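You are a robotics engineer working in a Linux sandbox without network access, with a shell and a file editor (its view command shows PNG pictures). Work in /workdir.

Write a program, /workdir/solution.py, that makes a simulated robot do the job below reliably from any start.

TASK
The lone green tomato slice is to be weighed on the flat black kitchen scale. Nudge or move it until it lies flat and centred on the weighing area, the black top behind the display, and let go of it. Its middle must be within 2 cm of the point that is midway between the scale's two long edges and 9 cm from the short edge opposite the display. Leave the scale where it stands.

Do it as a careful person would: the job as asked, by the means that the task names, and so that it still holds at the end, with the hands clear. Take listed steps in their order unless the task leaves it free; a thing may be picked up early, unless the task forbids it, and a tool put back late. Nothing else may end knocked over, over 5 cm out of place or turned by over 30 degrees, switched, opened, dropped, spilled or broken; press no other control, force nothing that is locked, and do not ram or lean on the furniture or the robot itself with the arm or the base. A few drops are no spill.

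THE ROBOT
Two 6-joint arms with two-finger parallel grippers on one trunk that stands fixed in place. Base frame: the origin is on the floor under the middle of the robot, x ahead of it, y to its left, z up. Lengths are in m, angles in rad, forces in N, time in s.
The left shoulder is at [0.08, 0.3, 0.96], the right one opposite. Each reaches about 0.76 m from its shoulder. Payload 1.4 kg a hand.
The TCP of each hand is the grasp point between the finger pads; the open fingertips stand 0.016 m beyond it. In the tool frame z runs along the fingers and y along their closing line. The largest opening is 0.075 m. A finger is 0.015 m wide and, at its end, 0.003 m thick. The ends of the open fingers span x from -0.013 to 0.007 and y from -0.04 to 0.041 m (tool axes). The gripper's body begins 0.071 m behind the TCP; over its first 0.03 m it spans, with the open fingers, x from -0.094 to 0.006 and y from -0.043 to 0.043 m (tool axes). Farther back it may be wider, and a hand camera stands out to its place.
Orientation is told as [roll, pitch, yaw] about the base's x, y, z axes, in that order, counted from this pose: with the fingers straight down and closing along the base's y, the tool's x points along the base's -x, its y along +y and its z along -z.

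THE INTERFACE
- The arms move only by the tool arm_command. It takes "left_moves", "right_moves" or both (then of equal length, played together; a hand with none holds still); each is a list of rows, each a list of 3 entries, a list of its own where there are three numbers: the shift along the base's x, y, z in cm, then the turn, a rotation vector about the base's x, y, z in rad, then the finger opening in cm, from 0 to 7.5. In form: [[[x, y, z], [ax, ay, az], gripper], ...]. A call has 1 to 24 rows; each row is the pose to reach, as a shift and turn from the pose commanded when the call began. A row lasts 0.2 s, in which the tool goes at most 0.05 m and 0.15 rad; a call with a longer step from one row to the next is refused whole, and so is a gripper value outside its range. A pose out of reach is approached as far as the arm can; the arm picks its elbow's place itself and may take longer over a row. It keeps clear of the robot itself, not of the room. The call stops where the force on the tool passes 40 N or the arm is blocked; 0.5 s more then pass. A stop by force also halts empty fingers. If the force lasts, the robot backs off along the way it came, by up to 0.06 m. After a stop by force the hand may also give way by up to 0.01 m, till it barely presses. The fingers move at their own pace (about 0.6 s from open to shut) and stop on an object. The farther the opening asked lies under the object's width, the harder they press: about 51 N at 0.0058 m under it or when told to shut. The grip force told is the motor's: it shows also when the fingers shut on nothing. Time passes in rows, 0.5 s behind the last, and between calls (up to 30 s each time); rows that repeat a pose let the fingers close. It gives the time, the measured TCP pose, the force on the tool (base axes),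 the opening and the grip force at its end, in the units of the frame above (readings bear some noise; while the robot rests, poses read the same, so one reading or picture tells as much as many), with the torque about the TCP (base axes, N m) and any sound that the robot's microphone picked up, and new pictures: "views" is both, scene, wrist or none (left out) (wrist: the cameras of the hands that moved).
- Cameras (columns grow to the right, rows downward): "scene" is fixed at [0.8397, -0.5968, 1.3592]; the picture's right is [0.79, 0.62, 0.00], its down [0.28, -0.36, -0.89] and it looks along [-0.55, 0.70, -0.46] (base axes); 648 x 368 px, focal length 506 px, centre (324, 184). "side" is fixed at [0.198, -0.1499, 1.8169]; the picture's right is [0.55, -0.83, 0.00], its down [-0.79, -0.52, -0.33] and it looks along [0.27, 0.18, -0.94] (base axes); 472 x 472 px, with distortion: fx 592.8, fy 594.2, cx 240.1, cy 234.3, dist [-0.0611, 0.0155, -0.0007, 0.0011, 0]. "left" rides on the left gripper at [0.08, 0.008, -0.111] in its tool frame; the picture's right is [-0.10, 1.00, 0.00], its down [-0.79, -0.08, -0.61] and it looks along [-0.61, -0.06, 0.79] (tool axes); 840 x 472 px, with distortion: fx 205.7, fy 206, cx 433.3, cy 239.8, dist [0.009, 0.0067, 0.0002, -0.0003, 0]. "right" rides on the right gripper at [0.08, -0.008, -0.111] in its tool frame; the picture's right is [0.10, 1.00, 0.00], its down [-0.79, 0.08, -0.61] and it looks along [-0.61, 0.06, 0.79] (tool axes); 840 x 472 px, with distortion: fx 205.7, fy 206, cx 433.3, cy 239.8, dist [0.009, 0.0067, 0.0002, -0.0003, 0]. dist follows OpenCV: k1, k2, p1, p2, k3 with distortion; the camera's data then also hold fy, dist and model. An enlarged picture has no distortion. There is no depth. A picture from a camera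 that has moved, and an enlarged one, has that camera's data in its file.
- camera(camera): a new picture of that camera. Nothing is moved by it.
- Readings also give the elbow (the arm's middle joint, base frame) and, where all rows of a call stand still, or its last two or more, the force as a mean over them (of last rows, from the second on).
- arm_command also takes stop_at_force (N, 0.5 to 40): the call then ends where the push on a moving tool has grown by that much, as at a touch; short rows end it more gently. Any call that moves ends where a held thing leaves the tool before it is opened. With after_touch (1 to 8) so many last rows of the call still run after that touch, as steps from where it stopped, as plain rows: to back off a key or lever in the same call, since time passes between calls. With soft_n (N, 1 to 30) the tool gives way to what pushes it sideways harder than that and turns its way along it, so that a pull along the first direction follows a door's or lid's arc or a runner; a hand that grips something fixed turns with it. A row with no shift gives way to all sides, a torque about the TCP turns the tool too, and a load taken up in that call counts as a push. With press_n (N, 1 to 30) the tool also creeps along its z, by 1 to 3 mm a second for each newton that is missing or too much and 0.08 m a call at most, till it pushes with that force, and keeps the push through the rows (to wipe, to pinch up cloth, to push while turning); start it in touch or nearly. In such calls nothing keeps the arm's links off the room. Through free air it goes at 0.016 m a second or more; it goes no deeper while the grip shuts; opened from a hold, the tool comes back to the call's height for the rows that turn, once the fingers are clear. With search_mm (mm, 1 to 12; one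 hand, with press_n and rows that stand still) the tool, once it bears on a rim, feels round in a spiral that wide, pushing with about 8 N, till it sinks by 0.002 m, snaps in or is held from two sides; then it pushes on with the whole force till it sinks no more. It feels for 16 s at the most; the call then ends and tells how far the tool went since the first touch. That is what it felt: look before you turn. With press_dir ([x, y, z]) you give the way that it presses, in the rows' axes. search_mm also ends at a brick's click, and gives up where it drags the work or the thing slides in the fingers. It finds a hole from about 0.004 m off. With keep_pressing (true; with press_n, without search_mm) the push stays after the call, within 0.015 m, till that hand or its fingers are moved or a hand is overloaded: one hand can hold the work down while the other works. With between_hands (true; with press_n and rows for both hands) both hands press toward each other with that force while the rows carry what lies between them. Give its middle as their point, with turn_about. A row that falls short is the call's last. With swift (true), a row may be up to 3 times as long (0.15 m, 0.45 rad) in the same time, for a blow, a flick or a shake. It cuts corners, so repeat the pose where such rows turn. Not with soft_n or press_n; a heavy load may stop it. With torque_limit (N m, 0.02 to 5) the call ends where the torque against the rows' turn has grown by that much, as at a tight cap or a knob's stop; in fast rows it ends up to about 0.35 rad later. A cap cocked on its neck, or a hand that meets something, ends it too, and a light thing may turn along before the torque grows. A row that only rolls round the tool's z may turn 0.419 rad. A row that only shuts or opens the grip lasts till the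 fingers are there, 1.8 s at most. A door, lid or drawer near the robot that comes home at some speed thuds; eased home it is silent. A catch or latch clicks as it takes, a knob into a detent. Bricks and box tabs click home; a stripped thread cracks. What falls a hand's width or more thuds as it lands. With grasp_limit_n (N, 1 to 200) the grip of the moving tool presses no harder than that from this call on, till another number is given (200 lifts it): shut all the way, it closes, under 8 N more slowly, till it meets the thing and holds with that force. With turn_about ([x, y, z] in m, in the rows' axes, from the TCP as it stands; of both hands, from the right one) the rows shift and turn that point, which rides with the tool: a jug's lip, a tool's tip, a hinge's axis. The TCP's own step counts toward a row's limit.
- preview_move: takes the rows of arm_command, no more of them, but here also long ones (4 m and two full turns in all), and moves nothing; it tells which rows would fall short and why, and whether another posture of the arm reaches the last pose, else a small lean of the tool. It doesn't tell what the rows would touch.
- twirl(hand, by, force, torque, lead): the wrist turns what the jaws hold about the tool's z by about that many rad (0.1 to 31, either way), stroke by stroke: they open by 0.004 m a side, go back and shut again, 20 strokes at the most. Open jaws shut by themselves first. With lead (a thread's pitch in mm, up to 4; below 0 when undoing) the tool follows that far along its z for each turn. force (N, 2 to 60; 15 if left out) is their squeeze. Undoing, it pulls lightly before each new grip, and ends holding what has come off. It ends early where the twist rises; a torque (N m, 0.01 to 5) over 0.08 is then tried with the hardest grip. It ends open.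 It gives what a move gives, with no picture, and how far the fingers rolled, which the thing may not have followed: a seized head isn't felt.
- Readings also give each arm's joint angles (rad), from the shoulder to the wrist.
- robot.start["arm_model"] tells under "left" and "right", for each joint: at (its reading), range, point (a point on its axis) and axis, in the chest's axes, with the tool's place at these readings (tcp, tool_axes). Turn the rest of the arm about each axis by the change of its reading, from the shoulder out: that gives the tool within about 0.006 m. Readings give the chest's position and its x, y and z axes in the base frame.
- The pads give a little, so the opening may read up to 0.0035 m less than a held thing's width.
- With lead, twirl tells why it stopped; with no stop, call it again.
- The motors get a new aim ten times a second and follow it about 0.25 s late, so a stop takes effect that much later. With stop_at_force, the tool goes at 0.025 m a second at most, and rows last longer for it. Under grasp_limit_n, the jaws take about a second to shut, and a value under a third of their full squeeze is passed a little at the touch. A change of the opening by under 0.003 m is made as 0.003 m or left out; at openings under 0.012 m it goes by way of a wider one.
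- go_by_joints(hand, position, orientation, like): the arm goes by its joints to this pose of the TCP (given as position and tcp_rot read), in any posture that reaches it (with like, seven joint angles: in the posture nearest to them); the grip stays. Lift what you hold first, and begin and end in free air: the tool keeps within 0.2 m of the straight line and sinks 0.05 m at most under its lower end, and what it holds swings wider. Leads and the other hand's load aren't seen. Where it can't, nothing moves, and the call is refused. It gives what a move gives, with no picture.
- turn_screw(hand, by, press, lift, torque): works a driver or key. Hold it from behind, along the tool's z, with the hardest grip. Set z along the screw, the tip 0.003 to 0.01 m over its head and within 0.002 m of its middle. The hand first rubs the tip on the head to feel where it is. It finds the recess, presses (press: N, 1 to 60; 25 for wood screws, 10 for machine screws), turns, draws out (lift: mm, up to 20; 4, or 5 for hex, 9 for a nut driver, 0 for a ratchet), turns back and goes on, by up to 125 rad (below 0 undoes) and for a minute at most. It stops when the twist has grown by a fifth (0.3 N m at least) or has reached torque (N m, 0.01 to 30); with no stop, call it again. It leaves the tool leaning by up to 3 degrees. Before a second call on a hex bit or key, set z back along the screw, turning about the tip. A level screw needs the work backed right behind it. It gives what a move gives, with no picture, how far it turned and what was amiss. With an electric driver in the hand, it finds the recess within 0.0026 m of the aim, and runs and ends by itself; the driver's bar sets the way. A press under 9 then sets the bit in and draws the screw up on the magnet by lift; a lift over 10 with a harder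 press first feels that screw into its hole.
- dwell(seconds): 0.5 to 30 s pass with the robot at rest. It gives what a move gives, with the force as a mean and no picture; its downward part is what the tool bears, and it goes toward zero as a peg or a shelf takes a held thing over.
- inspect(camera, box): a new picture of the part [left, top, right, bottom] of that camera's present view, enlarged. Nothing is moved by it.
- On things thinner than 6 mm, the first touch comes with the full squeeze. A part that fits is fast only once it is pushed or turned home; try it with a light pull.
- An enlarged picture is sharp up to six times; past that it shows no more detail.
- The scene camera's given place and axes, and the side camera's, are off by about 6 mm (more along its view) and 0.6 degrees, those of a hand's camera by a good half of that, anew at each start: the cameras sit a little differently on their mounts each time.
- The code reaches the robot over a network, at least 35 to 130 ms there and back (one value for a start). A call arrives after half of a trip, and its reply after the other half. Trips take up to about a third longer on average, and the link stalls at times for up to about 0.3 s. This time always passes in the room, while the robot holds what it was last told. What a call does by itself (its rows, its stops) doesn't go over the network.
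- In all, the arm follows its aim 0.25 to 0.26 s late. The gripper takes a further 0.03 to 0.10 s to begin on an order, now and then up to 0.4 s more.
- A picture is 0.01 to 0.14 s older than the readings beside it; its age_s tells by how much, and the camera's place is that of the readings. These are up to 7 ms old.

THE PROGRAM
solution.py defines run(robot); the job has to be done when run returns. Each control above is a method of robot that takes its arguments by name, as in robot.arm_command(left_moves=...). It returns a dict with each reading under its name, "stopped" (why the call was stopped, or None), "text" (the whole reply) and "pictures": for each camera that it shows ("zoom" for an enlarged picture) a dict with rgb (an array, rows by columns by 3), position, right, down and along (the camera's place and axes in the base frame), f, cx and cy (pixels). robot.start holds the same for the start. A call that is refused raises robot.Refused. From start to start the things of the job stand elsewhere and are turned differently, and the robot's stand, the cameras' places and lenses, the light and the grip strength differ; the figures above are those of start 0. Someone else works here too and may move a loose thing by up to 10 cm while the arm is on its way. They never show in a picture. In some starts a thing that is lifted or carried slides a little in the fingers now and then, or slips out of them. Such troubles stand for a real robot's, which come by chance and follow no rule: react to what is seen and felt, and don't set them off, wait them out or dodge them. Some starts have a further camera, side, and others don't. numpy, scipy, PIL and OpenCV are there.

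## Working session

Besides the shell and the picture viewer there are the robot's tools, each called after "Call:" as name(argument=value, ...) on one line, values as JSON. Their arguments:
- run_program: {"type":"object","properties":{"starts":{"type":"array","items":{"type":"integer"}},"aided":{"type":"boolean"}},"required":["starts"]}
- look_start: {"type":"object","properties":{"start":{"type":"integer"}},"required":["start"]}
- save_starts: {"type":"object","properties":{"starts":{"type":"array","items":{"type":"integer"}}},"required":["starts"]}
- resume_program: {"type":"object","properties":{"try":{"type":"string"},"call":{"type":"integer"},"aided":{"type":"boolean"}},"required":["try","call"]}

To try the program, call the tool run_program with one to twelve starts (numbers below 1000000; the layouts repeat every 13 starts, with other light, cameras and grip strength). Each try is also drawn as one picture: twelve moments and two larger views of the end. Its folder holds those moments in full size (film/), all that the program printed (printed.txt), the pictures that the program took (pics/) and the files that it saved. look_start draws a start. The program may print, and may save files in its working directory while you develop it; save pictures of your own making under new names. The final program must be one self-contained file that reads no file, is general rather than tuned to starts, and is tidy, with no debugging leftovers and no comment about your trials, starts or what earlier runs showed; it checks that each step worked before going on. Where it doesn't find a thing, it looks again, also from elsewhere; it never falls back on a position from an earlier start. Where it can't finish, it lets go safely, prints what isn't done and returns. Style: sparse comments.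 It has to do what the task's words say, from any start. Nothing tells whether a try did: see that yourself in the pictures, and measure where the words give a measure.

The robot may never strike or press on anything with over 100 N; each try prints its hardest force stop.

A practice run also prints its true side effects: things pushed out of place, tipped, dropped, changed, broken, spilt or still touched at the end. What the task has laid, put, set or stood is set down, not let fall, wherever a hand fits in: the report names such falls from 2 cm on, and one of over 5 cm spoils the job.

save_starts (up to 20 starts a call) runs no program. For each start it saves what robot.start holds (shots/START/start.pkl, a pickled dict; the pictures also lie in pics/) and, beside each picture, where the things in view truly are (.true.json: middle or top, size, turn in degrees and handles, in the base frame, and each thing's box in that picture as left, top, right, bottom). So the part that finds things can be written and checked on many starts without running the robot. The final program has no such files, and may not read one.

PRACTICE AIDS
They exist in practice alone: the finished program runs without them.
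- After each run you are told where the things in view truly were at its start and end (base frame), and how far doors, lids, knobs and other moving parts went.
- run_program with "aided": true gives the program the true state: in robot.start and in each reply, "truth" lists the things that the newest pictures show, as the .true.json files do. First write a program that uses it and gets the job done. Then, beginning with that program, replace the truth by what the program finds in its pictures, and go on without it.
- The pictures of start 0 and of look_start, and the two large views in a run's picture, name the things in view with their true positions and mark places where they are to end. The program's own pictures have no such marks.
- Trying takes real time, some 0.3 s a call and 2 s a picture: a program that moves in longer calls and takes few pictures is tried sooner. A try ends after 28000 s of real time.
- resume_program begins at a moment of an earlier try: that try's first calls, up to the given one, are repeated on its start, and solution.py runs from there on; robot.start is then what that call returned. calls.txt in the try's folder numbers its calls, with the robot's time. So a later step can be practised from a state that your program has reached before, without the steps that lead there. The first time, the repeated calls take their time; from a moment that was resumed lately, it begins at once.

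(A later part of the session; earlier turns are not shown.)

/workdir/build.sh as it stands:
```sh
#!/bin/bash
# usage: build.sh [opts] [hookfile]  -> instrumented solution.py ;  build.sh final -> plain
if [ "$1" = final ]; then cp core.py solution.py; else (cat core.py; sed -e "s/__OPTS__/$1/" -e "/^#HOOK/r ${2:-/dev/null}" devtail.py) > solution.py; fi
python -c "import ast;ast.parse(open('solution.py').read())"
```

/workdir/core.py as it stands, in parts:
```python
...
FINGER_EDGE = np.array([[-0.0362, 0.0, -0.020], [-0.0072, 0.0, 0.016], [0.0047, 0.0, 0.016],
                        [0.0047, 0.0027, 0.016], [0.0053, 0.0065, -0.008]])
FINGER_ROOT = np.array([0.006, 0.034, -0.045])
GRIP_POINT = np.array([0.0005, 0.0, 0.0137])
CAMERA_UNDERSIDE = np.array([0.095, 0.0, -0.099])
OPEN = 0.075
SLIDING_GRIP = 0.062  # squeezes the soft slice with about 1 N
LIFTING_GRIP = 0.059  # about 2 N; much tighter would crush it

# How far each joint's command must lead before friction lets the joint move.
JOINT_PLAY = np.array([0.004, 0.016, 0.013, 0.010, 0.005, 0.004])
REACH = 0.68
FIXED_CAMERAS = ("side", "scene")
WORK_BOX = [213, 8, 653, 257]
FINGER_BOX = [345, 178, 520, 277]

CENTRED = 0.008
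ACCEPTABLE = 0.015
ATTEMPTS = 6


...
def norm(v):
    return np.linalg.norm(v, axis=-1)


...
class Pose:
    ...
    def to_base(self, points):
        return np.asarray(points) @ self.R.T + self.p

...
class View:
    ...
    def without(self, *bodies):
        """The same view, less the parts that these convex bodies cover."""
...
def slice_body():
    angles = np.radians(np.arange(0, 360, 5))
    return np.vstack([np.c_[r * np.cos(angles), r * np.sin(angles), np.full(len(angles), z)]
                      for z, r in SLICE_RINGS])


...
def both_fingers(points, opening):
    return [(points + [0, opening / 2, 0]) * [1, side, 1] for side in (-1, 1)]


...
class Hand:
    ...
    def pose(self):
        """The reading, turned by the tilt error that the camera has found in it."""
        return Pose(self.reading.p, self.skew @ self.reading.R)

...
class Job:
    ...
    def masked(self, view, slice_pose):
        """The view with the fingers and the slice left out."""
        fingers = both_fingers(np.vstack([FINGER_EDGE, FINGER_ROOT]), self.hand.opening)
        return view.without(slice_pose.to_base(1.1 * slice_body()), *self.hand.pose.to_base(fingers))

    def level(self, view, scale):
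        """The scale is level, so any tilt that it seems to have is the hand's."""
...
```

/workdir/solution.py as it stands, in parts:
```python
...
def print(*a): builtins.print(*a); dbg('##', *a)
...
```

```bash
cd /workdir && for d in runs/008_* runs/009_* runs/007_start2 runs/020_start28; do echo "== $d"; cat $d/calls.txt | cut -c1-300 | head -12; head -c 1500 $d/printed.txt; echo; done
```

```text
== runs/008_start15
1 1.2 s arm_command
2 1.8 s arm_command
3 2.3 s inspect
start t 0.0 [[0.2235, -0.294, 0.8862], [0.009, -0.014, 0.297], [0.1, -5.6, 0.8], [1.81, -1.2, -0.05], 0.0751, 0.7] None
shut t 1.2 [[0.2255, -0.3015, 0.8842], [0.012, -0.009, 0.298], [-15.3, 13.1, -0.9], [-1.99, -2.58, 0.21], 0.0618, 0.1] stopped in row 1 (right hand): the force on the tool passed its limit at 122 N (the readings are from after the stop); the commanded pose is now the measured one
shut t 1.8 [[0.2228, -0.2951, 0.8845], [0.012, -0.007, 0.295], [10.6, 1.9, -2.1], [-0.74, 4.04, 0.18], 0.0751, 0.1] stopped in row 1 (right hand): the force on the tool passed its limit at 121 N (the readings are from after the stop); the commanded pose is now the measured one

== runs/008_start2
1 1.9 s dwell
2 3.5 s dwell
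3 5.0 s dwell
4 6.3 s dwell
5 6.9 s inspect
start t 0.0 [[0.2239, -0.2944, 0.8863], [0.012, -0.016, 0.295], [13.8, 2.3, -6.3], [0.4, -0.08, -0.16], 0.0747, 0.2] None
dwell t 1.9 [[0.2229, -0.2945, 0.8844], [0.012, -0.005, 0.293], [3.4, 0.7, -0.2], [-0.03, 1.39, 0.25], 0.0747, 0.1] stopped (right hand): the force on the tool passed its limit at 122 N (the readings are from after the stop); the commanded pose is now the measured one
dwell t 3.5 [[0.2231, -0.2946, 0.8843], [0.013, -0.007, 0.295], [-4.2, -1.3, -0.9], [-0.94, 6.08, 0.26], 0.0747, 0.0] stopped (right hand): the force on the tool passed its limit at 119 N (the readings are from after the stop); the commanded pose is now the measured one
dwell t 5.0 [[0.223, -0.2947, 0.8844], [0.013, -0.007, 0.295], [-4.0, -1.7, 0.4], [-0.92, 5.52, 0.37], 0.0747, 0.0] stopped (right hand): the force on the tool passed its limit at 116 N (the readings are from after the stop); the commanded pose is now the measured one
dwell t 6.3 [[0.2229, -0.2948, 0.8843], [0.011, -0.007, 0.297], [15.5, -2.0, -0.6], [-0.9, 8.45, 0.05], 0.075, 0.8] stopped (right hand): the force on the tool passed its limit at 115 N (the readings are from after the stop); the commanded pose is now the measured one

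== runs/008_start28
1 1.7 s arm_command
2 5.8 s arm_command
3 10.4 s inspect
start t 0.0 [[0.2233, -0.2939, 0.8864], [0.011, -0.014, 0.299], [-12.6, -6.8, 2.9], [2.02, -1.27, -0.02], 0.075, 0.0] None
soft still t 1.7 [[0.2228, -0.2944, 0.8844], [0.012, -0.007, 0.297], [29.7, 4.2, -6.8], [-1.81, 12.33, 0.03], 0.075, 0.1] stopped in row 1 (right hand): the force on the tool passed its limit at 120 N (the readings are from after the stop); the commanded pose is now the measured one
soft still t 5.8 [[0.2228, -0.2947, 0.8844], [0.012, -0.007, 0.298], [-11.0, -3.8, 1.6], [0.71, -1.9, 0.33], 0.0749, 0.1] stopped in row 1 (right hand): the force on the tool passed its limit at 119 N (the readings are from after the stop); the commanded pose is now the measured one

== runs/008_start41
1 2.8 s arm_command
2 3.9 s arm_command
3 4.5 s inspect
start t 0.0 [[0.2237, -0.2944, 0.8862], [0.014, -0.012, 0.295], [-2.2, -0.8, -1.6], [0.3, -1.53, 0.04], 0.0749, 0.2] None
shut gently t 2.8 [[0.2226, -0.2945, 0.8843], [0.012, -0.007, 0.293], [16.7, 4.6, -2.8], [-3.06, 13.24, 0.3], 0.0747, 0.0] stopped in row 1 (right hand): the force on the tool passed its limit at 116 N (the readings are from after the stop); the commanded pose is now the measured one
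shut gently t 3.9 [[0.2228, -0.2947, 0.8843], [0.012, -0.007, 0.293], [-0.2, 0.4, 1.0], [-0.92, 4.23, 0.28], 0.0747, 0.0] stopped in row 1 (right hand): the force on the tool passed its limit at 108 N (the readings are from after the stop); the commanded pose is now the measured one

== runs/008_start54
1 3.6 s arm_command
2 6.9 s arm_command
3 8.0 s inspect
start t 0.0 [[0.2233, -0.2942, 0.8863], [0.014, -0.011, 0.293], [5.1, 1.8, -2.6], [-0.01, 0.24, -0.07], 0.075, 0.1] None
soft up t 3.6 [[0.2227, -0.2947, 0.8844], [0.012, -0.007, 0.293], [-10.6, -2.1, 1.4], [-0.55, 3.38, 0.34], 0.0748, 0.1] stopped in row 1 (right hand): the force on the tool passed its limit at 124 N (the readings are from after the stop); the commanded pose is now the measured one
soft up t 6.9 [[0.2224, -0.295, 0.8844], [0.01, -0.007, 0.297], [32.1, 5.5, -2.7], [-0.68, 5.67, 0.06], 0.075, 0.1] stopped in row 1 (right hand): the force on the tool passed its limit at 124 N (the readings are from after the stop); the commanded pose is now the measured one

== runs/009_start15
1 1.2 s arm_command
2 1.8 s arm_command
3 3.1 s arm_command
4 5.6 s arm_command
5 6.7 s arm_command
6 7.4 s arm_command
shut t 1.2 [[0.2255, -0.3015, 0.8842], [0.012, -0.009, 0.298], [-15.3, 13.1, -0.9], 0.0618] stopped in row 1 (right hand): the force on the tool passed its limit at 122 N (the r
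shut t 1.8 [[0.2228, -0.2951, 0.8845], [0.012, -0.007, 0.295], [10.6, 1.9, -2.1], 0.0751] stopped in row 1 (right hand): the force on the tool passed its limit at 121 N (the r
shut t 3.1 [[0.2226, -0.2947, 0.8846], [0.012, -0.005, 0.297], [20.4, 4.9, -4.6], 0.0748] stopped in row 1 (right hand): the force on the tool passed its limit at 116 N (the r
shut t 5.6 [[0.2229, -0.2969, 0.8845], [0.012, -0.007, 0.293], [8.6, 6.8, -1.0], 0.0739] stopped in row 1 (right hand): the force on the tool passed its limit at 117 N (the r
shut t 6.7 [[0.2233, -0.2972, 0.8844], [0.012, -0.007, 0.301], [16.4, 16.9, -7.3], 0.0722] stopped in row 1 (right hand): the force on the tool passed its limit at 119 N (the r
shut t 7.4 [[0.223, -0.2982, 0.884], [0.012, -0.007, 0.295], [19.6, 18.7, -3.8], 0.0722] stopped in row 1 (right hand): the force on the tool passed its limit at 119 N (the r

== runs/009_start2
1 1.9 s arm_command
2 2.7 s preview_move
left only t 1.9 [[0.2227, -0.2944, 0.8846], [0.012, -0.005, 0.293], [2.9, 1.2, -0.2], 0.0747] stopped in row 1 (right hand): the force on the tool passed its limit at 122 N (the r
[0.2499, 0.314, 0.8833]
left hand would fall short: row 1 (row 1: the arm would meet the robot's body; short by 0.768 m and 0.0 rad; no clear posture reaches the last pose from here)

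== runs/009_start28
1 1.8 s arm_command
2 3.2 s arm_command
3 5.2 s arm_command
4 7.0 s arm_command
5 12.5 s arm_command
6 15.4 s arm_command
back t 1.8 [[0.2228, -0.2945, 0.8844], [0.012, -0.007, 0.297], [3.1, -2.4, -0.1], 0.075] stopped in row 1 (right hand): the force on the tool passed its limit at 120 N (the r
back t 3.2 [[0.2226, -0.2946, 0.8845], [0.012, -0.005, 0.296], [1.6, 1.2, 0.5], 0.0749] stopped in row 1 (right hand): the force on the tool passed its limit at 116 N (the r
back t 5.2 [[0.223, -0.2946, 0.8844], [0.012, -0.009, 0.298], [-9.4, -3.7, 0.5], 0.075] stopped in row 1 (right hand): the force on the tool passed its limit at 106 N (the r
back t 7.0 [[0.2228, -0.2948, 0.8845], [0.012, -0.007, 0.298], [-9.9, -0.8, 0.8], 0.0749] stopped in row 1 (right hand): the force on the tool passed its limit at 114 N (the r
back t 12.5 [[0.2228, -0.2952, 0.8844], [0.01, -0.007, 0.302], [-66.7, -21.1, 14.6], 0.075] stopped in row 1 (right hand): the force on the tool passed its limit at 118 N (the r
back t 15.4 [[0.2231, -0.2954, 0.8843], [0.01, -0.007, 0.304], [-45.1, -17.2, 10.6], 0.075] stopped in row 1 (right hand): the force on the tool passed its limit at 114 N (the r

== runs/009_start41
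1 2.2 s arm_command
2 2.8 s arm_command
3 3.4 s arm_command
4 5.0 s arm_command
5 6.0 s arm_command
6 6.9 s arm_command
side t 2.2 [[0.2234, -0.2972, 0.884], [0.012, -0.007, 0.291], [22.5, 21.9, -6.0], 0.0738] stopped in row 1 (right hand): the force on the tool passed its limit at 121 N (the r
side t 2.8 [[0.223, -0.2958, 0.8845], [0.012, -0.007, 0.288], [4.0, 0.9, -1.3], 0.0749] stopped in row 1 (right hand): the force on the tool passed its limit at 120 N (the r
side t 3.4 [[0.2229, -0.2948, 0.8844], [0.012, -0.007, 0.293], [31.8, 9.2, -6.7], 0.0747] stopped in row 1 (right hand): the force on the tool passed its limit at 123 N (the r
side t 5.0 [[0.2227, -0.2948, 0.8844], [0.012, -0.007, 0.295], [-14.0, -4.7, 3.7], 0.0749] stopped in row 1 (right hand): the force on the tool passed its limit at 124 N (the r
side t 6.0 [[0.2228, -0.2948, 0.8844], [0.01, -0.007, 0.295], [12.8, 0.1, -2.0], 0.075] stopped in row 1 (right hand): the force on the tool passed its limit at 112 N (the r
side t 6.9 [[0.2229, -0.2949, 0.8844], [0.01, -0.009, 0.295], [6.3, 0.2, -5.0], 0.075] stopped in row 1 (right hand): the force on the tool passed its limit at 117 N (the r

== runs/009_start54
1 3.6 s arm_command
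2 5.6 s arm_command
3 7.5 s arm_command
4 10.0 s arm_command
5 13.0 s arm_command
6 15.8 s arm_command
up t 3.6 [[0.2227, -0.2947, 0.8844], [0.012, -0.007, 0.293], [-10.6, -2.1, 1.4], 0.0748] stopped in row 1 (right hand): the force on the tool passed its limit at 124 N (the r
up t 5.6 [[0.2227, -0.2949, 0.8844], [0.012, -0.007, 0.295], [-6.7, -2.5, 0.5], 0.075] stopped in row 1 (right hand): the force on the tool passed its limit at 124 N (the r
up t 7.5 [[0.2224, -0.295, 0.8844], [0.01, -0.007, 0.297], [-15.9, -7.5, 2.2], 0.075] stopped in row 1 (right hand): the force on the tool passed its limit at 117 N (the r
up t 10.0 [[0.2224, -0.2952, 0.8844], [0.012, -0.007, 0.299], [-208.9, -97.5, 59.7], 0.075] stopped in row 1 (right hand): the force on the tool passed its limit at 118 N (the r
up t 13.0 [[0.2226, -0.2954, 0.8844], [0.011, -0.009, 0.301], [33.5, 9.1, -8.4], 0.075] stopped in row 1 (right hand): the force on the tool passed its limit at 120 N (the r
up t 15.8 [[0.2223, -0.2956, 0.8844], [0.011, -0.007, 0.302], [-40.6, -13.2, 7.2], 0.075] stopped in row 1 (right hand): the force on the tool passed its limit at 119 N (the r

== runs/007_start2
1 1.9 s arm_command
2 3.5 s arm_command
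3 5.0 s arm_command
4 5.8 s camera
5 6.9 s inspect
6 7.7 s inspect
7 9.5 s arm_command
8 9.6 s camera
9 10.1 s inspect
10 12.9 s arm_command
11 12.9 s camera
12 14.0 s inspect
t 1.9 cmd [-30.   0.   0.] [0. 0. 0.] err [28.8  0.  -1.7] [-0.18  0.6  -0.11] F [2.9, 1.2, -0.2] stopped in row 1 (right hand): the force on the tool passed its limit at 122 N (the readings are from after the stop); the commanded pose is now the measured one False
t 3.5 cmd [-28.8   0.   91.7] [ 0.2 -0.6  0.1] err [ 29.   -0.1 -91.8] [-0.15  0.49 -0.  ] F [-4.3, -1.9, -0.1] stopped in row 1 (right hand): the force on the tool passed its limit at 119 N (the readings are from after the stop); the commanded pose is now the measured one False
t 5.0 cmd [ 119.3 -107.4  205.5] [ -1.6 -35.2 -35.8] err [-119.4  107.3 -205.4] [ 1.58 35.16 35.83] F [-3.0, -1.8, 1.0] stopped in row 1 (right hand): the force on the tool passed its limit at 116 N (the readings are from after the stop); the commanded pose is now the measured one False
t 9.5 cmd [ 119.4 -107.3  175.4] [ -1.3 -25.  -36.3] err [-119.4  106.7 -175.5] [ 1.22 24.89 36.56] F [-21.5, -6.7, 1.7] stopped in row 1 (right hand): the force on the tool passed its limit at 121 N (the readings are from after the stop); the commanded pose is now the measured one False
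t 12.9 cmd [ 198.8 -135.4  128.5] [ -1.2 -24.9 -36.6] err [-199.2  135.1 -128.5] [ 1.25 25.01 36.73] F [26.9, 5.4, -6.6] stopped in row 1 (right hand): the force on the tool passed its limit at 107 N (the readings are from after the stop); the commanded pose is now the measured one False
t 15.6 cmd [ 199.2 -135.1   93.5] [ -1.2 -25.  -36.7] err [-198.9  134.8  -93.7] [ 1.11 
== runs/020_start28
1 3.4 s arm_command
Not done: the slice isn't centred on the scale (stopped in row 1 (right hand): the force on the tool passed its limit at 113 N (the readings are from after the stop); the commanded pose is now the measured one).
```

View /workdir/shots/2/pics/000_right.png

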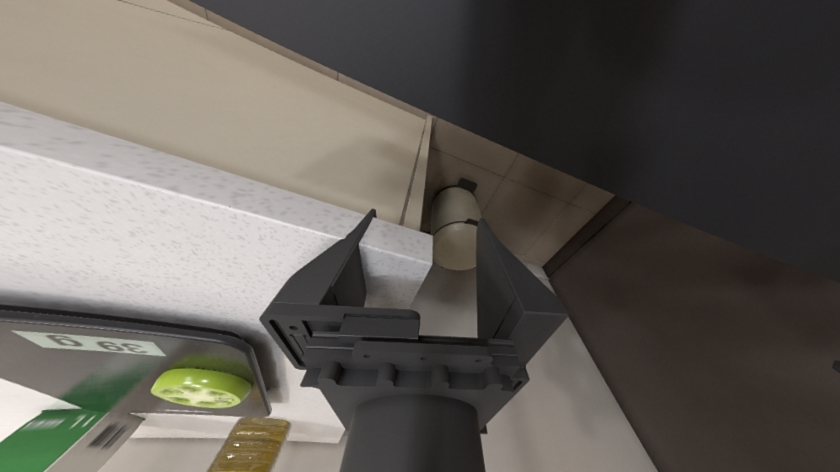

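```bash
cd /workdir && cp core.py core_v3.py && python - <<'E'
s=open('core.py').read()
s=s.replace('''        fingers = both_fingers(np.vstack([FINGER_EDGE, FINGER_ROOT]), self.hand.opening)
        return view.without(slice_pose.to_base(1.1 * slice_body()), *self.hand.pose.to_base(fingers))
''','''        fingers = both_fingers(np.vstack([FINGER_EDGE, FINGER_ROOT]), self.hand.opening)
        return view.without(*self.hand.pose.to_base(fingers),
                            slice_pose.to_base(1.1 * slice_body()))
''')
s=s.replace('''CAMERA_UNDERSIDE = np.array([0.095, 0.0, -0.099])
OPEN = 0.075
''','''CAMERA_UNDERSIDE = np.array([0.095, 0.0, -0.099])

OPEN = 0.075
''')
s=s.replace('''JOINT_PLAY = np.array([0.004, 0.016, 0.013, 0.010, 0.005, 0.004])
REACH = 0.68
FIXED_CAMERAS = ("side", "scene")
WORK_BOX = [213, 8, 653, 257]
FINGER_BOX = [345, 178, 520, 277]

CENTRED = 0.008
ACCEPTABLE = 0.015
''','''JOINT_PLAY = np.array([0.004, 0.016, 0.013, 0.010, 0.005, 0.004])

FIXED_CAMERAS = ("side", "scene")
WORK_BOX = [213, 8, 653, 257]
FINGER_BOX = [345, 178, 520, 277]

REACH = 0.68
CENTRED = 0.008
ACCEPTABLE = 0.015
''')
open('core.py','w').write(s)

import ast,re
t=ast.parse(s)
names=set()
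for n in ast.walk(t):
    if isinstance(n,(ast.FunctionDef,ast.ClassDef)): names.add(n.name)
for n in t.body:
    if isinstance(n,ast.Assign): names|={x.id for x in n.targets}
    if isinstance(n,(ast.Import,ast.ImportFrom)): names|={(a.asname or a.name) for a in n.names}
for nm in sorted(names):
    if len(re.findall(r'\b'+nm+r'\b',s))<2: print('unused',nm)
for nm in sorted(set(re.findall(r'self\.(\w+) ?(?:,|=)',s))):
    if len(re.findall(r'\.'+nm+r'\b',s))<2: print('attr',nm)
print(max(len(l) for l in s.split('\n')))
print([l for l in s.split('\n') if re.search(r'truth|open\(|pickle|imwrite|start \d|layout|trial',l)])
E
./build.sh final && cmp core.py solution.py && echo built
```

```text
unused run
attr recognise
100
['        def misses(trial):', '            return ((view.project(trial.to_base(points)) - edges) * normals).sum(1) * pixel']
built
```

```bash
cd /workdir && sed -i 's/def misses(trial):/def misses(candidate):/; s/view.project(trial.to_base(points))/view.project(candidate.to_base(points))/' core.py && ./build.sh final && awk 'length>100' core.py | wc -l && python - <<'E'
import pickle,numpy as np,collections
v=collections.defaultdict(list)
for s in range(100):
    d=pickle.load(open(f'shots/{s}/start.pkl','rb'))
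    for k,p in d['pictures'].items():
        v[k].append((*p['rgb'].shape[:2],p['f'],p['cx'],p['cy']))
for k,a in v.items():
    a=np.array(a);print(k,len(a),a.min(0),a.max(0))
E
```

```text
0
scene 100 [368.  648.  446.3 324.  184. ] [368.  648.  505.5 324.  184. ]
right 100 [472.  840.  205.7 433.3 239.8] [472.  840.  205.7 433.3 239.8]
left 100 [472.  840.  205.7 433.3 239.8] [472.  840.  205.7 433.3 239.8]
side 100 [472.  472.  401.5 240.1 234.3] [472.  472.  592.8 240.1 234.3]
```

Call:
run_program(starts=[1000,1001,1002,1003,1004,1005,1006,1007,1008,1009,1010,1011])

```text
start 1000: the program ran to its end; ended at 40 s after 25 calls; force stops 0; side effects: none; picture: runs/025_start1000/film.png
truly, at the start (base frame, m): green tomato slice middle [0.492, 0.005, 0.933], turned 156.0 degrees; kitchen scale pan top [0.554, -0.005, 0.928], turned -45.0 degrees; kitchen scale tare button middle [0.519, -0.117, 0.929], slid to -0.0 (shut 0.0, open 0.002); sunflower oil bottle middle [0.636, 0.255, 1.046], turned -45.0 degrees; kitchen scale middle [0.541, -0.018, 0.919], turned -45.0 degrees; measuring jug middle [0.753, -0.229, 0.982], turned -15.0 degrees; lid middle [0.636, 0.255, 1.177], turned -45.0 degrees; cupboard door middle [0.489, -0.165, 0.515], turned to 0.0 degrees (shut 0.0, open 94.0); buttermilk carton middle [0.771, 0.106, 1.026], turned -35.0 degrees
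truly, at the end (base frame, m): green tomato slice middle [0.556, -0.004, 0.933], turned 152.0 degrees; kitchen scale pan top [0.554, -0.005, 0.928], turned -45.0 degrees; kitchen scale tare button middle [0.519, -0.117, 0.929], slid to -0.0 (shut 0.0, open 0.002); kitchen scale middle [0.541, -0.018, 0.919], turned -45.0 degrees; sunflower oil bottle middle [0.636, 0.255, 1.046], turned -45.0 degrees; lid middle [0.636, 0.255, 1.177], turned -45.0 degrees; measuring jug middle [0.753, -0.229, 0.982], turned -15.0 degrees; lid middle [0.771, 0.106, 1.141], turned -35.0 degrees; buttermilk carton middle [0.771, 0.106, 1.026], turned -35.0 degrees
truly, parts that move: kitchen scale tare button slides from 0 (shut) to 2 (open) mm: -0 at the start, -0 to -0 on the way, -0 at the end; cupboard door turns from 0 (shut) to 94 (open) degrees: 0 at the start, 0 to 0 on the way, 0 at the end
Done: the slice lies 0.2 cm from the middle of the weighing area.

start 1001: the program ran to its end; ended at 36 s after 23 calls; force stops 0; side effects: none; picture: runs/025_start1001/film.png
truly, at the start (base frame, m): green tomato slice middle [0.566, -0.001, 0.933], turned 173.0 degrees; kitchen scale pan top [0.579, -0.03, 0.928], turned -45.0 degrees; kitchen scale tare button middle [0.544, -0.143, 0.929], slid to -0.0 (shut 0.0, open 0.002); sunflower oil bottle middle [0.636, 0.255, 1.046], turned -45.0 degrees; kitchen scale middle [0.566, -0.043, 0.919], turned -45.0 degrees; lid middle [0.636, 0.255, 1.177], turned -45.0 degrees; measuring jug middle [0.779, -0.256, 0.982], turned -15.0 degrees; cupboard door middle [0.489, -0.165, 0.515], turned to 0.0 degrees (shut 0.0, open 94.0); buttermilk carton middle [0.771, 0.106, 1.026], turned -35.0 degrees
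truly, at the end (base frame, m): green tomato slice middle [0.58, -0.028, 0.933], turned 172.0 degrees; kitchen scale pan top [0.579, -0.03, 0.928], turned -45.0 degrees; kitchen scale tare button middle [0.544, -0.143, 0.929], slid to -0.0 (shut 0.0, open 0.002); kitchen scale middle [0.566, -0.043, 0.919], turned -45.0 degrees; sunflower oil bottle middle [0.636, 0.255, 1.046], turned -45.0 degrees; lid middle [0.636, 0.255, 1.177], turned -45.0 degrees; lid middle [0.771, 0.106, 1.141], turned -35.0 degrees; buttermilk carton middle [0.771, 0.106, 1.026], turned -35.0 degrees; measuring jug middle [0.779, -0.256, 0.982], turned -15.0 degrees; cupboard door middle [0.489, -0.165, 0.515], turned to 0.0 degrees (shut 0.0, open 94.0)
truly, parts that move: kitchen scale tare button slides from 0 (shut) to 2 (open) mm: -0 at the start, -0 to -0 on the way, -0 at the end; cupboard door turns from 0 (shut) to 94 (open) degrees: 0 at the start, 0 to 0 on the way, 0 at the end
Done: the slice lies 0.2 cm from the middle of the weighing area.

start 1002: the program ran to its end; ended at 41 s after 26 calls; force stops 0; side effects: none; picture: runs/025_start1002/film.png
truly, at the start (base frame, m): green tomato slice middle [0.552, -0.119, 0.935], turned 2.0 degrees; kitchen scale pan top [0.573, -0.035, 0.928], turned -45.0 degrees; kitchen scale tare button middle [0.538, -0.148, 0.929], slid to -0.0 (shut 0.0, open 0.002); sunflower oil bottle middle [0.672, 0.148, 1.046], turned -45.0 degrees; kitchen scale middle [0.56, -0.048, 0.919], turned -45.0 degrees; cupboard door middle [0.524, -0.271, 0.515], turned to 0.0 degrees (shut 0.0, open 94.0); lid middle [0.672, 0.148, 1.177], turned -45.0 degrees
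truly, at the end (base frame, m): green tomato slice middle [0.572, -0.036, 0.933], turned 9.0 degrees; kitchen scale pan top [0.573, -0.035, 0.928], turned -45.0 degrees; kitchen scale tare button middle [0.538, -0.148, 0.929], slid to -0.0 (shut 0.0, open 0.002); kitchen scale middle [0.56, -0.048, 0.919], turned -45.0 degrees; sunflower oil bottle middle [0.672, 0.148, 1.046], turned -45.0 degrees; lid middle [0.672, 0.148, 1.177], turned -45.0 degrees; measuring jug middle [0.771, -0.26, 0.982], turned -15.0 degrees; lid middle [0.806, 0.0, 1.141], turned -35.0 degrees; buttermilk carton middle [0.806, 0.0, 1.026], turned -35.0 degrees
truly, parts that move: kitchen scale tare button slides from 0 (shut) to 2 (open) mm: -0 at the start, -0 to -0 on the way, -0 at the end; cupboard door turns from 0 (shut) to 94 (open) degrees: 0 at the start, 0 to 0 on the way, 0 at the end
Done: the slice lies 0.2 cm from the middle of the weighing area.

start 1003: the simulator could not run this start; take another

start 1004: the program ran to its end; ended at 43 s after 27 calls; force stops 0; side effects: none; picture: runs/025_start1004/film.png
truly, at the start (base frame, m): green tomato slice middle [0.565, -0.105, 0.933], turned 87.0 degrees; kitchen scale pan top [0.545, -0.067, 0.928], turned -45.0 degrees; kitchen scale tare button middle [0.511, -0.18, 0.929], slid to -0.0 (shut 0.0, open 0.002); kitchen scale middle [0.532, -0.08, 0.919], turned -45.0 degrees; sunflower oil bottle middle [0.707, 0.113, 1.046], turned -45.0 degrees; measuring jug middle [0.745, -0.292, 0.982], turned -15.0 degrees; cupboard door middle [0.559, -0.306, 0.515], turned to 0.0 degrees (shut 0.0, open 94.0)
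truly, at the end (base frame, m): green tomato slice middle [0.547, -0.066, 0.933], turned 92.0 degrees; kitchen scale pan top [0.545, -0.067, 0.928], turned -45.0 degrees; kitchen scale tare button middle [0.511, -0.18, 0.929], slid to -0.0 (shut 0.0, open 0.002); kitchen scale middle [0.532, -0.08, 0.919], turned -45.0 degrees; sunflower oil bottle middle [0.707, 0.113, 1.046], turned -45.0 degrees; measuring jug middle [0.745, -0.292, 0.982], turned -15.0 degrees; lid middle [0.707, 0.113, 1.177], turned -45.0 degrees
truly, parts that move: kitchen scale tare button slides from 0 (shut) to 2 (open) mm: -0 at the start, -0 to -0 on the way, -0 at the end; cupboard door turns from 0 (shut) to 94 (open) degrees: 0 at the start, 0 to 0 on the way, 0 at the end
Done: the slice lies 0.2 cm from the middle of the weighing area.

start 1005: the program ran to its end; ended at 41 s after 27 calls; force stops 0; side effects: none; picture: runs/025_start1005/film.png
truly, at the start (base frame, m): green tomato slice middle [0.556, -0.116, 0.933], turned -73.0 degrees; kitchen scale pan top [0.5, -0.108, 0.928], turned -45.0 degrees; kitchen scale tare button middle [0.465, -0.221, 0.929], slid to -0.0 (shut 0.0, open 0.002); kitchen scale middle [0.487, -0.121, 0.919], turned -45.0 degrees; sunflower oil bottle middle [0.672, 0.148, 1.046], turned -45.0 degrees; measuring jug middle [0.699, -0.333, 0.982], turned -15.0 degrees; cupboard door middle [0.524, -0.271, 0.515], turned to 0.0 degrees (shut 0.0, open 94.0); lid middle [0.672, 0.148, 1.177], turned -45.0 degrees
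truly, at the end (base frame, m): green tomato slice middle [0.502, -0.108, 0.933], turned -70.0 degrees; kitchen scale pan top [0.5, -0.108, 0.928], turned -45.0 degrees; kitchen scale tare button middle [0.465, -0.221, 0.929], slid to -0.0 (shut 0.0, open 0.002); kitchen scale middle [0.487, -0.121, 0.919], turned -45.0 degrees; sunflower oil bottle middle [0.672, 0.148, 1.046], turned -45.0 degrees; measuring jug middle [0.699, -0.333, 0.982], turned -15.0 degrees; lid middle [0.672, 0.148, 1.177], turned -45.0 degrees
truly, parts that move: kitchen scale tare button slides from 0 (shut) to 2 (open) mm: -0 at the start, -0 to -0 on the way, -0 at the end; cupboard door turns from 0 (shut) to 94 (open) degrees: 0 at the start, 0 to 0 on the way, 0 at the end
Done: the slice lies 0.1 cm from the middle of the weighing area.

start 1006: the program ran to its end; ended at 41 s after 29 calls; force stops 0; side effects: none; picture: runs/025_start1006/film.png
truly, at the start (base frame, m): green tomato slice middle [0.58, 0.021, 0.933], turned 1.0 degrees; kitchen scale pan top [0.535, 0.014, 0.928], turned -45.0 degrees; kitchen scale tare button middle [0.5, -0.098, 0.929], slid to -0.0 (shut 0.0, open 0.002); kitchen scale middle [0.522, 0.001, 0.919], turned -45.0 degrees; measuring jug middle [0.735, -0.211, 0.982], turned -15.0 degrees; sunflower oil bottle middle [0.707, 0.184, 1.046], turned -45.0 degrees; cupboard door middle [0.559, -0.236, 0.515], turned to 0.0 degrees (shut 0.0, open 94.0); lid middle [0.707, 0.184, 1.177], turned -45.0 degrees
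truly, at the end (base frame, m): green tomato slice middle [0.535, 0.017, 0.933], turned -2.0 degrees; kitchen scale pan top [0.535, 0.014, 0.928], turned -45.0 degrees; kitchen scale tare button middle [0.5, -0.098, 0.929], slid to -0.0 (shut 0.0, open 0.002); kitchen scale middle [0.522, 0.001, 0.919], turned -45.0 degrees; measuring jug middle [0.735, -0.211, 0.982], turned -15.0 degrees; sunflower oil bottle middle [0.707, 0.184, 1.046], turned -45.0 degrees; lid middle [0.707, 0.184, 1.177], turned -45.0 degrees; cupboard door middle [0.559, -0.236, 0.515], turned to 0.0 degrees (shut 0.0, open 94.0)
truly, parts that move: kitchen scale tare button slides from 0 (shut) to 2 (open) mm: -0 at the start, -0 to -0 on the way, -0 at the end; cupboard door turns from 0 (shut) to 94 (open) degrees: 0 at the start, 0 to 0 on the way, 0 at the end
Done: the slice lies 0.1 cm from the middle of the weighing area.

start 1007: the program ran to its end; ended at 41 s after 25 calls; force stops 0; side effects: none; picture: runs/025_start1007/film.png
truly, at the start (base frame, m): green tomato slice middle [0.5, 0.035, 0.933], turned 169.0 degrees; kitchen scale pan top [0.51, -0.028, 0.928], turned -45.0 degrees; kitchen scale tare button middle [0.475, -0.14, 0.929], slid to -0.0 (shut 0.0, open 0.002); kitchen scale middle [0.497, -0.04, 0.919], turned -45.0 degrees; measuring jug middle [0.709, -0.252, 0.982], turned -15.0 degrees; sunflower oil bottle middle [0.707, 0.255, 1.046], turned -45.0 degrees; cupboard door middle [0.559, -0.165, 0.515], turned to 0.0 degrees (shut 0.0, open 94.0); lid middle [0.707, 0.255, 1.177], turned -45.0 degrees
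truly, at the end (base frame, m): green tomato slice middle [0.511, -0.027, 0.933], turned 165.0 degrees; kitchen scale pan top [0.51, -0.028, 0.928], turned -45.0 degrees; kitchen scale tare button middle [0.475, -0.14, 0.929], slid to -0.0 (shut 0.0, open 0.002); kitchen scale middle [0.497, -0.04, 0.919], turned -45.0 degrees; measuring jug middle [0.709, -0.252, 0.982], turned -15.0 degrees; sunflower oil bottle middle [0.707, 0.255, 1.046], turned -45.0 degrees; lid middle [0.707, 0.255, 1.177], turned -45.0 degrees; cupboard door middle [0.559, -0.165, 0.515], turned to 0.0 degrees (shut 0.0, open 94.0)
truly, parts that move: kitchen scale tare button slides from 0 (shut) to 2 (open) mm: -0 at the start, -0 to -0 on the way, -0 at the end; cupboard door turns from 0 (shut) to 94 (open) degrees: 0 at the start, 0 to 0 on the way, 0 at the end
Done: the slice lies 0.1 cm from the middle of the weighing area.

start 1008: the program ran to its end; ended at 41 s after 27 calls; force stops 0; side effects: none; picture: runs/025_start1008/film.png
truly, at the start (base frame, m): green tomato slice middle [0.609, -0.073, 0.933], turned -65.0 degrees; kitchen scale pan top [0.643, -0.095, 0.928], turned -45.0 degrees; kitchen scale tare button middle [0.609, -0.207, 0.929], slid to -0.0 (shut 0.0, open 0.002); sunflower oil bottle middle [0.636, 0.255, 1.046], turned -45.0 degrees; kitchen scale middle [0.631, -0.107, 0.919], turned -45.0 degrees; lid middle [0.636, 0.255, 1.177], turned -45.0 degrees; cupboard door middle [0.489, -0.165, 0.515], turned to 0.0 degrees (shut 0.0, open 94.0); buttermilk carton middle [0.771, 0.106, 1.026], turned -35.0 degrees
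truly, at the end (base frame, m): green tomato slice middle [0.641, -0.094, 0.933], turned -67.0 degrees; kitchen scale pan top [0.643, -0.095, 0.928], turned -45.0 degrees; kitchen scale tare button middle [0.609, -0.207, 0.929], slid to -0.0 (shut 0.0, open 0.002); kitchen scale middle [0.631, -0.107, 0.919], turned -45.0 degrees; sunflower oil bottle middle [0.636, 0.255, 1.046], turned -45.0 degrees; lid middle [0.636, 0.255, 1.177], turned -45.0 degrees; buttermilk carton middle [0.771, 0.106, 1.026], turned -35.0 degrees; lid middle [0.771, 0.106, 1.141], turned -35.0 degrees; measuring jug middle [0.843, -0.319, 0.982], turned -15.0 degrees
truly, parts that move: kitchen scale tare button slides from 0 (shut) to 2 (open) mm: -0 at the start, -0 to -0 on the way, -0 at the end; cupboard door turns from 0 (shut) to 94 (open) degrees: 0 at the start, 0 to 0 on the way, 0 at the end
Done: the slice lies 0.3 cm from the middle of the weighing area.

start 1009: the program ran to its end; ended at 41 s after 25 calls; force stops 0; side effects: none; picture: runs/025_start1009/film.png
truly, at the start (base frame, m): green tomato slice middle [0.626, -0.104, 0.933], turned 133.0 degrees; kitchen scale pan top [0.607, -0.058, 0.928], turned -45.0 degrees; kitchen scale tare button middle [0.572, -0.17, 0.929], slid to -0.0 (shut 0.0, open 0.002); sunflower oil bottle middle [0.636, 0.255, 1.046], turned -45.0 degrees; kitchen scale middle [0.594, -0.071, 0.919], turned -45.0 degrees; lid middle [0.636, 0.255, 1.177], turned -45.0 degrees; cupboard door middle [0.489, -0.165, 0.515], turned to 0.0 degrees (shut 0.0, open 94.0); measuring jug middle [0.806, -0.282, 0.982], turned -15.0 degrees; buttermilk carton middle [0.771, 0.106, 1.026], turned -35.0 degrees
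truly, at the end (base frame, m): green tomato slice middle [0.605, -0.063, 0.933], turned 138.0 degrees; kitchen scale pan top [0.607, -0.058, 0.928], turned -45.0 degrees; kitchen scale tare button middle [0.572, -0.17, 0.929], slid to -0.0 (shut 0.0, open 0.002); kitchen scale middle [0.594, -0.071, 0.919], turned -45.0 degrees; sunflower oil bottle middle [0.636, 0.255, 1.046], turned -45.0 degrees; lid middle [0.636, 0.255, 1.177], turned -45.0 degrees; measuring jug middle [0.806, -0.282, 0.982], turned -15.0 degrees; lid middle [0.771, 0.106, 1.141], turned -35.0 degrees; buttermilk carton middle [0.771, 0.106, 1.026], turned -35.0 degrees
truly, parts that move: kitchen scale tare button slides from 0 (shut) to 2 (open) mm: -0 at the start, -0 to -0 on the way, -0 at the end; cupboard door turns from 0 (shut) to 94 (open) degrees: 0 at the start, 0 to 0 on the way, 0 at the end
Done: the slice lies 0.5 cm from the middle of the weighing area.

start 1010: the program ran to its end; ended at 37 s after 25 calls; force stops 0; side effects: none; picture: runs/025_start1010/film.png
truly, at the start (base frame, m): green tomato slice middle [0.646, -0.061, 0.933], turned -159.0 degrees; kitchen scale pan top [0.623, -0.074, 0.928], turned -45.0 degrees; kitchen scale tare button middle [0.588, -0.187, 0.929], slid to -0.0 (shut 0.0, open 0.002); sunflower oil bottle middle [0.636, 0.255, 1.046], turned -45.0 degrees; kitchen scale middle [0.61, -0.087, 0.919], turned -45.0 degrees; lid middle [0.636, 0.255, 1.177], turned -45.0 degrees; cupboard door middle [0.489, -0.165, 0.515], turned to 0.0 degrees (shut 0.0, open 94.0); measuring jug middle [0.822, -0.299, 0.982], turned -15.0 degrees; buttermilk carton middle [0.771, 0.106, 1.026], turned -35.0 degrees
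truly, at the end (base frame, m): green tomato slice middle [0.625, -0.072, 0.933], turned -159.0 degrees; kitchen scale pan top [0.623, -0.074, 0.928], turned -45.0 degrees; kitchen scale tare button middle [0.588, -0.187, 0.929], slid to -0.0 (shut 0.0, open 0.002); kitchen scale middle [0.61, -0.087, 0.919], turned -45.0 degrees; sunflower oil bottle middle [0.636, 0.255, 1.046], turned -45.0 degrees; lid middle [0.636, 0.255, 1.177], turned -45.0 degrees; lid middle [0.771, 0.106, 1.141], turned -35.0 degrees; measuring jug middle [0.822, -0.299, 0.982], turned -15.0 degrees; buttermilk carton middle [0.771, 0.106, 1.026], turned -35.0 degrees
truly, parts that move: kitchen scale tare button slides from 0 (shut) to 2 (open) mm: -0 at the start, -0 to -0 on the way, -0 at the end; cupboard door turns from 0 (shut) to 94 (open) degrees: 0 at the start, 0 to 0 on the way, 0 at the end
Done: the slice lies 0.3 cm from the middle of the weighing area.

start 1011: the program ran to its end; ended at 37 s after 25 calls; force stops 0; side effects: none; picture: runs/025_start1011/film.png
truly, at the start (base frame, m): green tomato slice middle [0.531, 0.069, 0.933], turned -146.0 degrees; kitchen scale pan top [0.52, 0.029, 0.928], turned -45.0 degrees; kitchen scale tare button middle [0.485, -0.083, 0.929], slid to -0.0 (shut 0.0, open 0.002); kitchen scale middle [0.507, 0.016, 0.919], turned -45.0 degrees; sunflower oil bottle middle [0.672, 0.219, 1.046], turned -45.0 degrees; measuring jug middle [0.719, -0.195, 0.982], turned -15.0 degrees; cupboard door middle [0.524, -0.2, 0.515], turned to 0.0 degrees (shut 0.0, open 94.0); lid middle [0.672, 0.219, 1.177], turned -45.0 degrees
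truly, at the end (base frame, m): green tomato slice middle [0.523, 0.03, 0.933], turned -148.0 degrees; kitchen scale pan top [0.52, 0.029, 0.928], turned -45.0 degrees; kitchen scale tare button middle [0.485, -0.083, 0.929], slid to -0.0 (shut 0.0, open 0.002); kitchen scale middle [0.507, 0.016, 0.919], turned -45.0 degrees; sunflower oil bottle middle [0.672, 0.219, 1.046], turned -45.0 degrees; lid middle [0.672, 0.219, 1.177], turned -45.0 degrees; measuring jug middle [0.719, -0.195, 0.982], turned -15.0 degrees; cupboard door middle [0.524, -0.2, 0.515], turned to 0.0 degrees (shut 0.0, open 94.0)
truly, parts that move: kitchen scale tare button slides from 0 (shut) to 2 (open) mm: -0 at the start, -0 to -0 on the way, -0 at the end; cupboard door turns from 0 (shut) to 94 (open) degrees: 0 at the start, 0 to 0 on the way, 0 at the end
Done: the slice lies 0.2 cm from the middle of the weighing area.
```

View /workdir/runs/025_start1009/film.png

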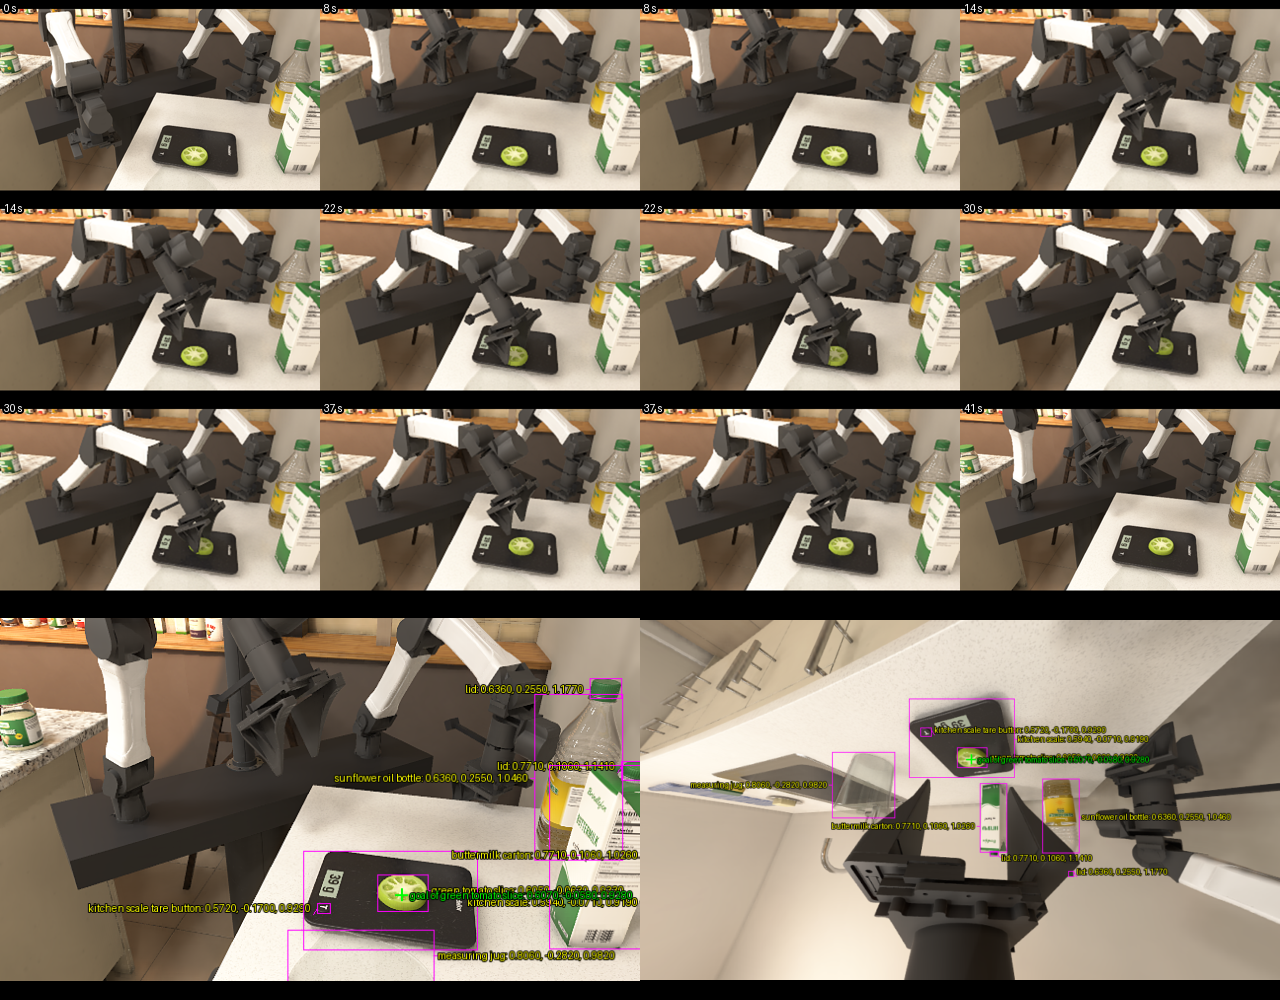

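View /workdir/runs/025_start1002/film.png

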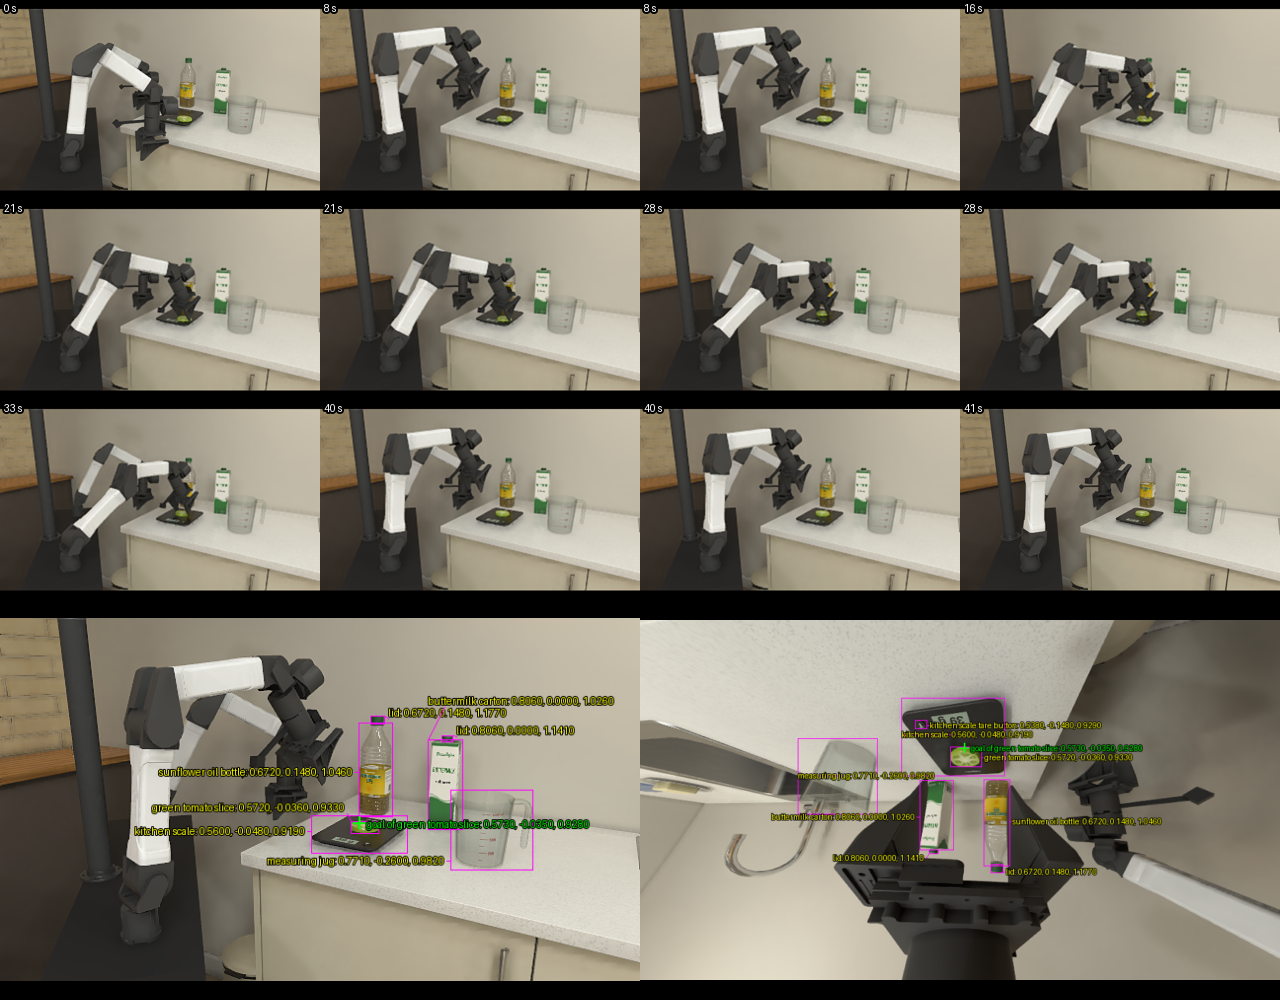

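```bash
cd /workdir && ls runs/025_start1009 runs/025_start1003 2>&1; cat runs/025_start1009/calls.txt | tr '\n' ';'; echo; python - <<'E'
import numpy as np
# slice at end, scale middle (true), scale axis at +45 deg in the base frame
rows={1000:((.556,-.004),(.541,-.018)),1001:((.58,-.028),(.566,-.043)),1002:((.572,-.036),(.56,-.048)),1004:((.547,-.066),(.532,-.08)),
1005:((.502,-.108),(.487,-.121)),1006:((.535,.017),(.522,.001)),1007:((.511,-.027),(.497,-.04)),1008:((.641,-.094),(.631,-.107)),
1009:((.605,-.063),(.594,-.071)),1010:((.625,-.072),(.61,-.087)),1011:((.523,.03),(.507,.016))}
for s,(a,m) in rows.items():
    g=np.array(m)+0.02*np.array([.7071,.7071])
    print(s,round(1000*np.linalg.norm(np.array(a)-g),1),'mm')
E
```

```text
ls: cannot access 'runs/025_start1003': No such file or directory
runs/025_start1009:
calls.txt
film
film.png
pics
printed.txt
solution.py
1 2.1 s arm_command;2 4.6 s arm_command;3 8.4 s arm_command;4 8.6 s inspect;5 8.7 s inspect;6 14.2 s arm_command;7 14.3 s inspect;8 17.2 s arm_command;9 17.3 s inspect;10 19.0 s arm_command;11 19.2 s inspect;12 22.1 s arm_command;13 22.2 s inspect;14 23.7 s arm_command;15 24.9 s arm_command;16 26.1 s arm_command;17 26.3 s inspect;18 30.2 s arm_command;19 30.3 s inspect;20 31.8 s arm_command;21 33.0 s arm_command;22 34.3 s arm_command;23 37.1 s arm_command;24 40.4 s arm_command;25 40.5 s inspect;
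1000 0.9 mm
1001 0.9 mm
1002 3.0 mm
1004 0.9 mm
1005 1.4 mm
1006 2.2 mm
1007 1.2 mm
1008 4.3 mm
1009 6.9 mm
1010 1.2 mm
1011 1.9 mm
```

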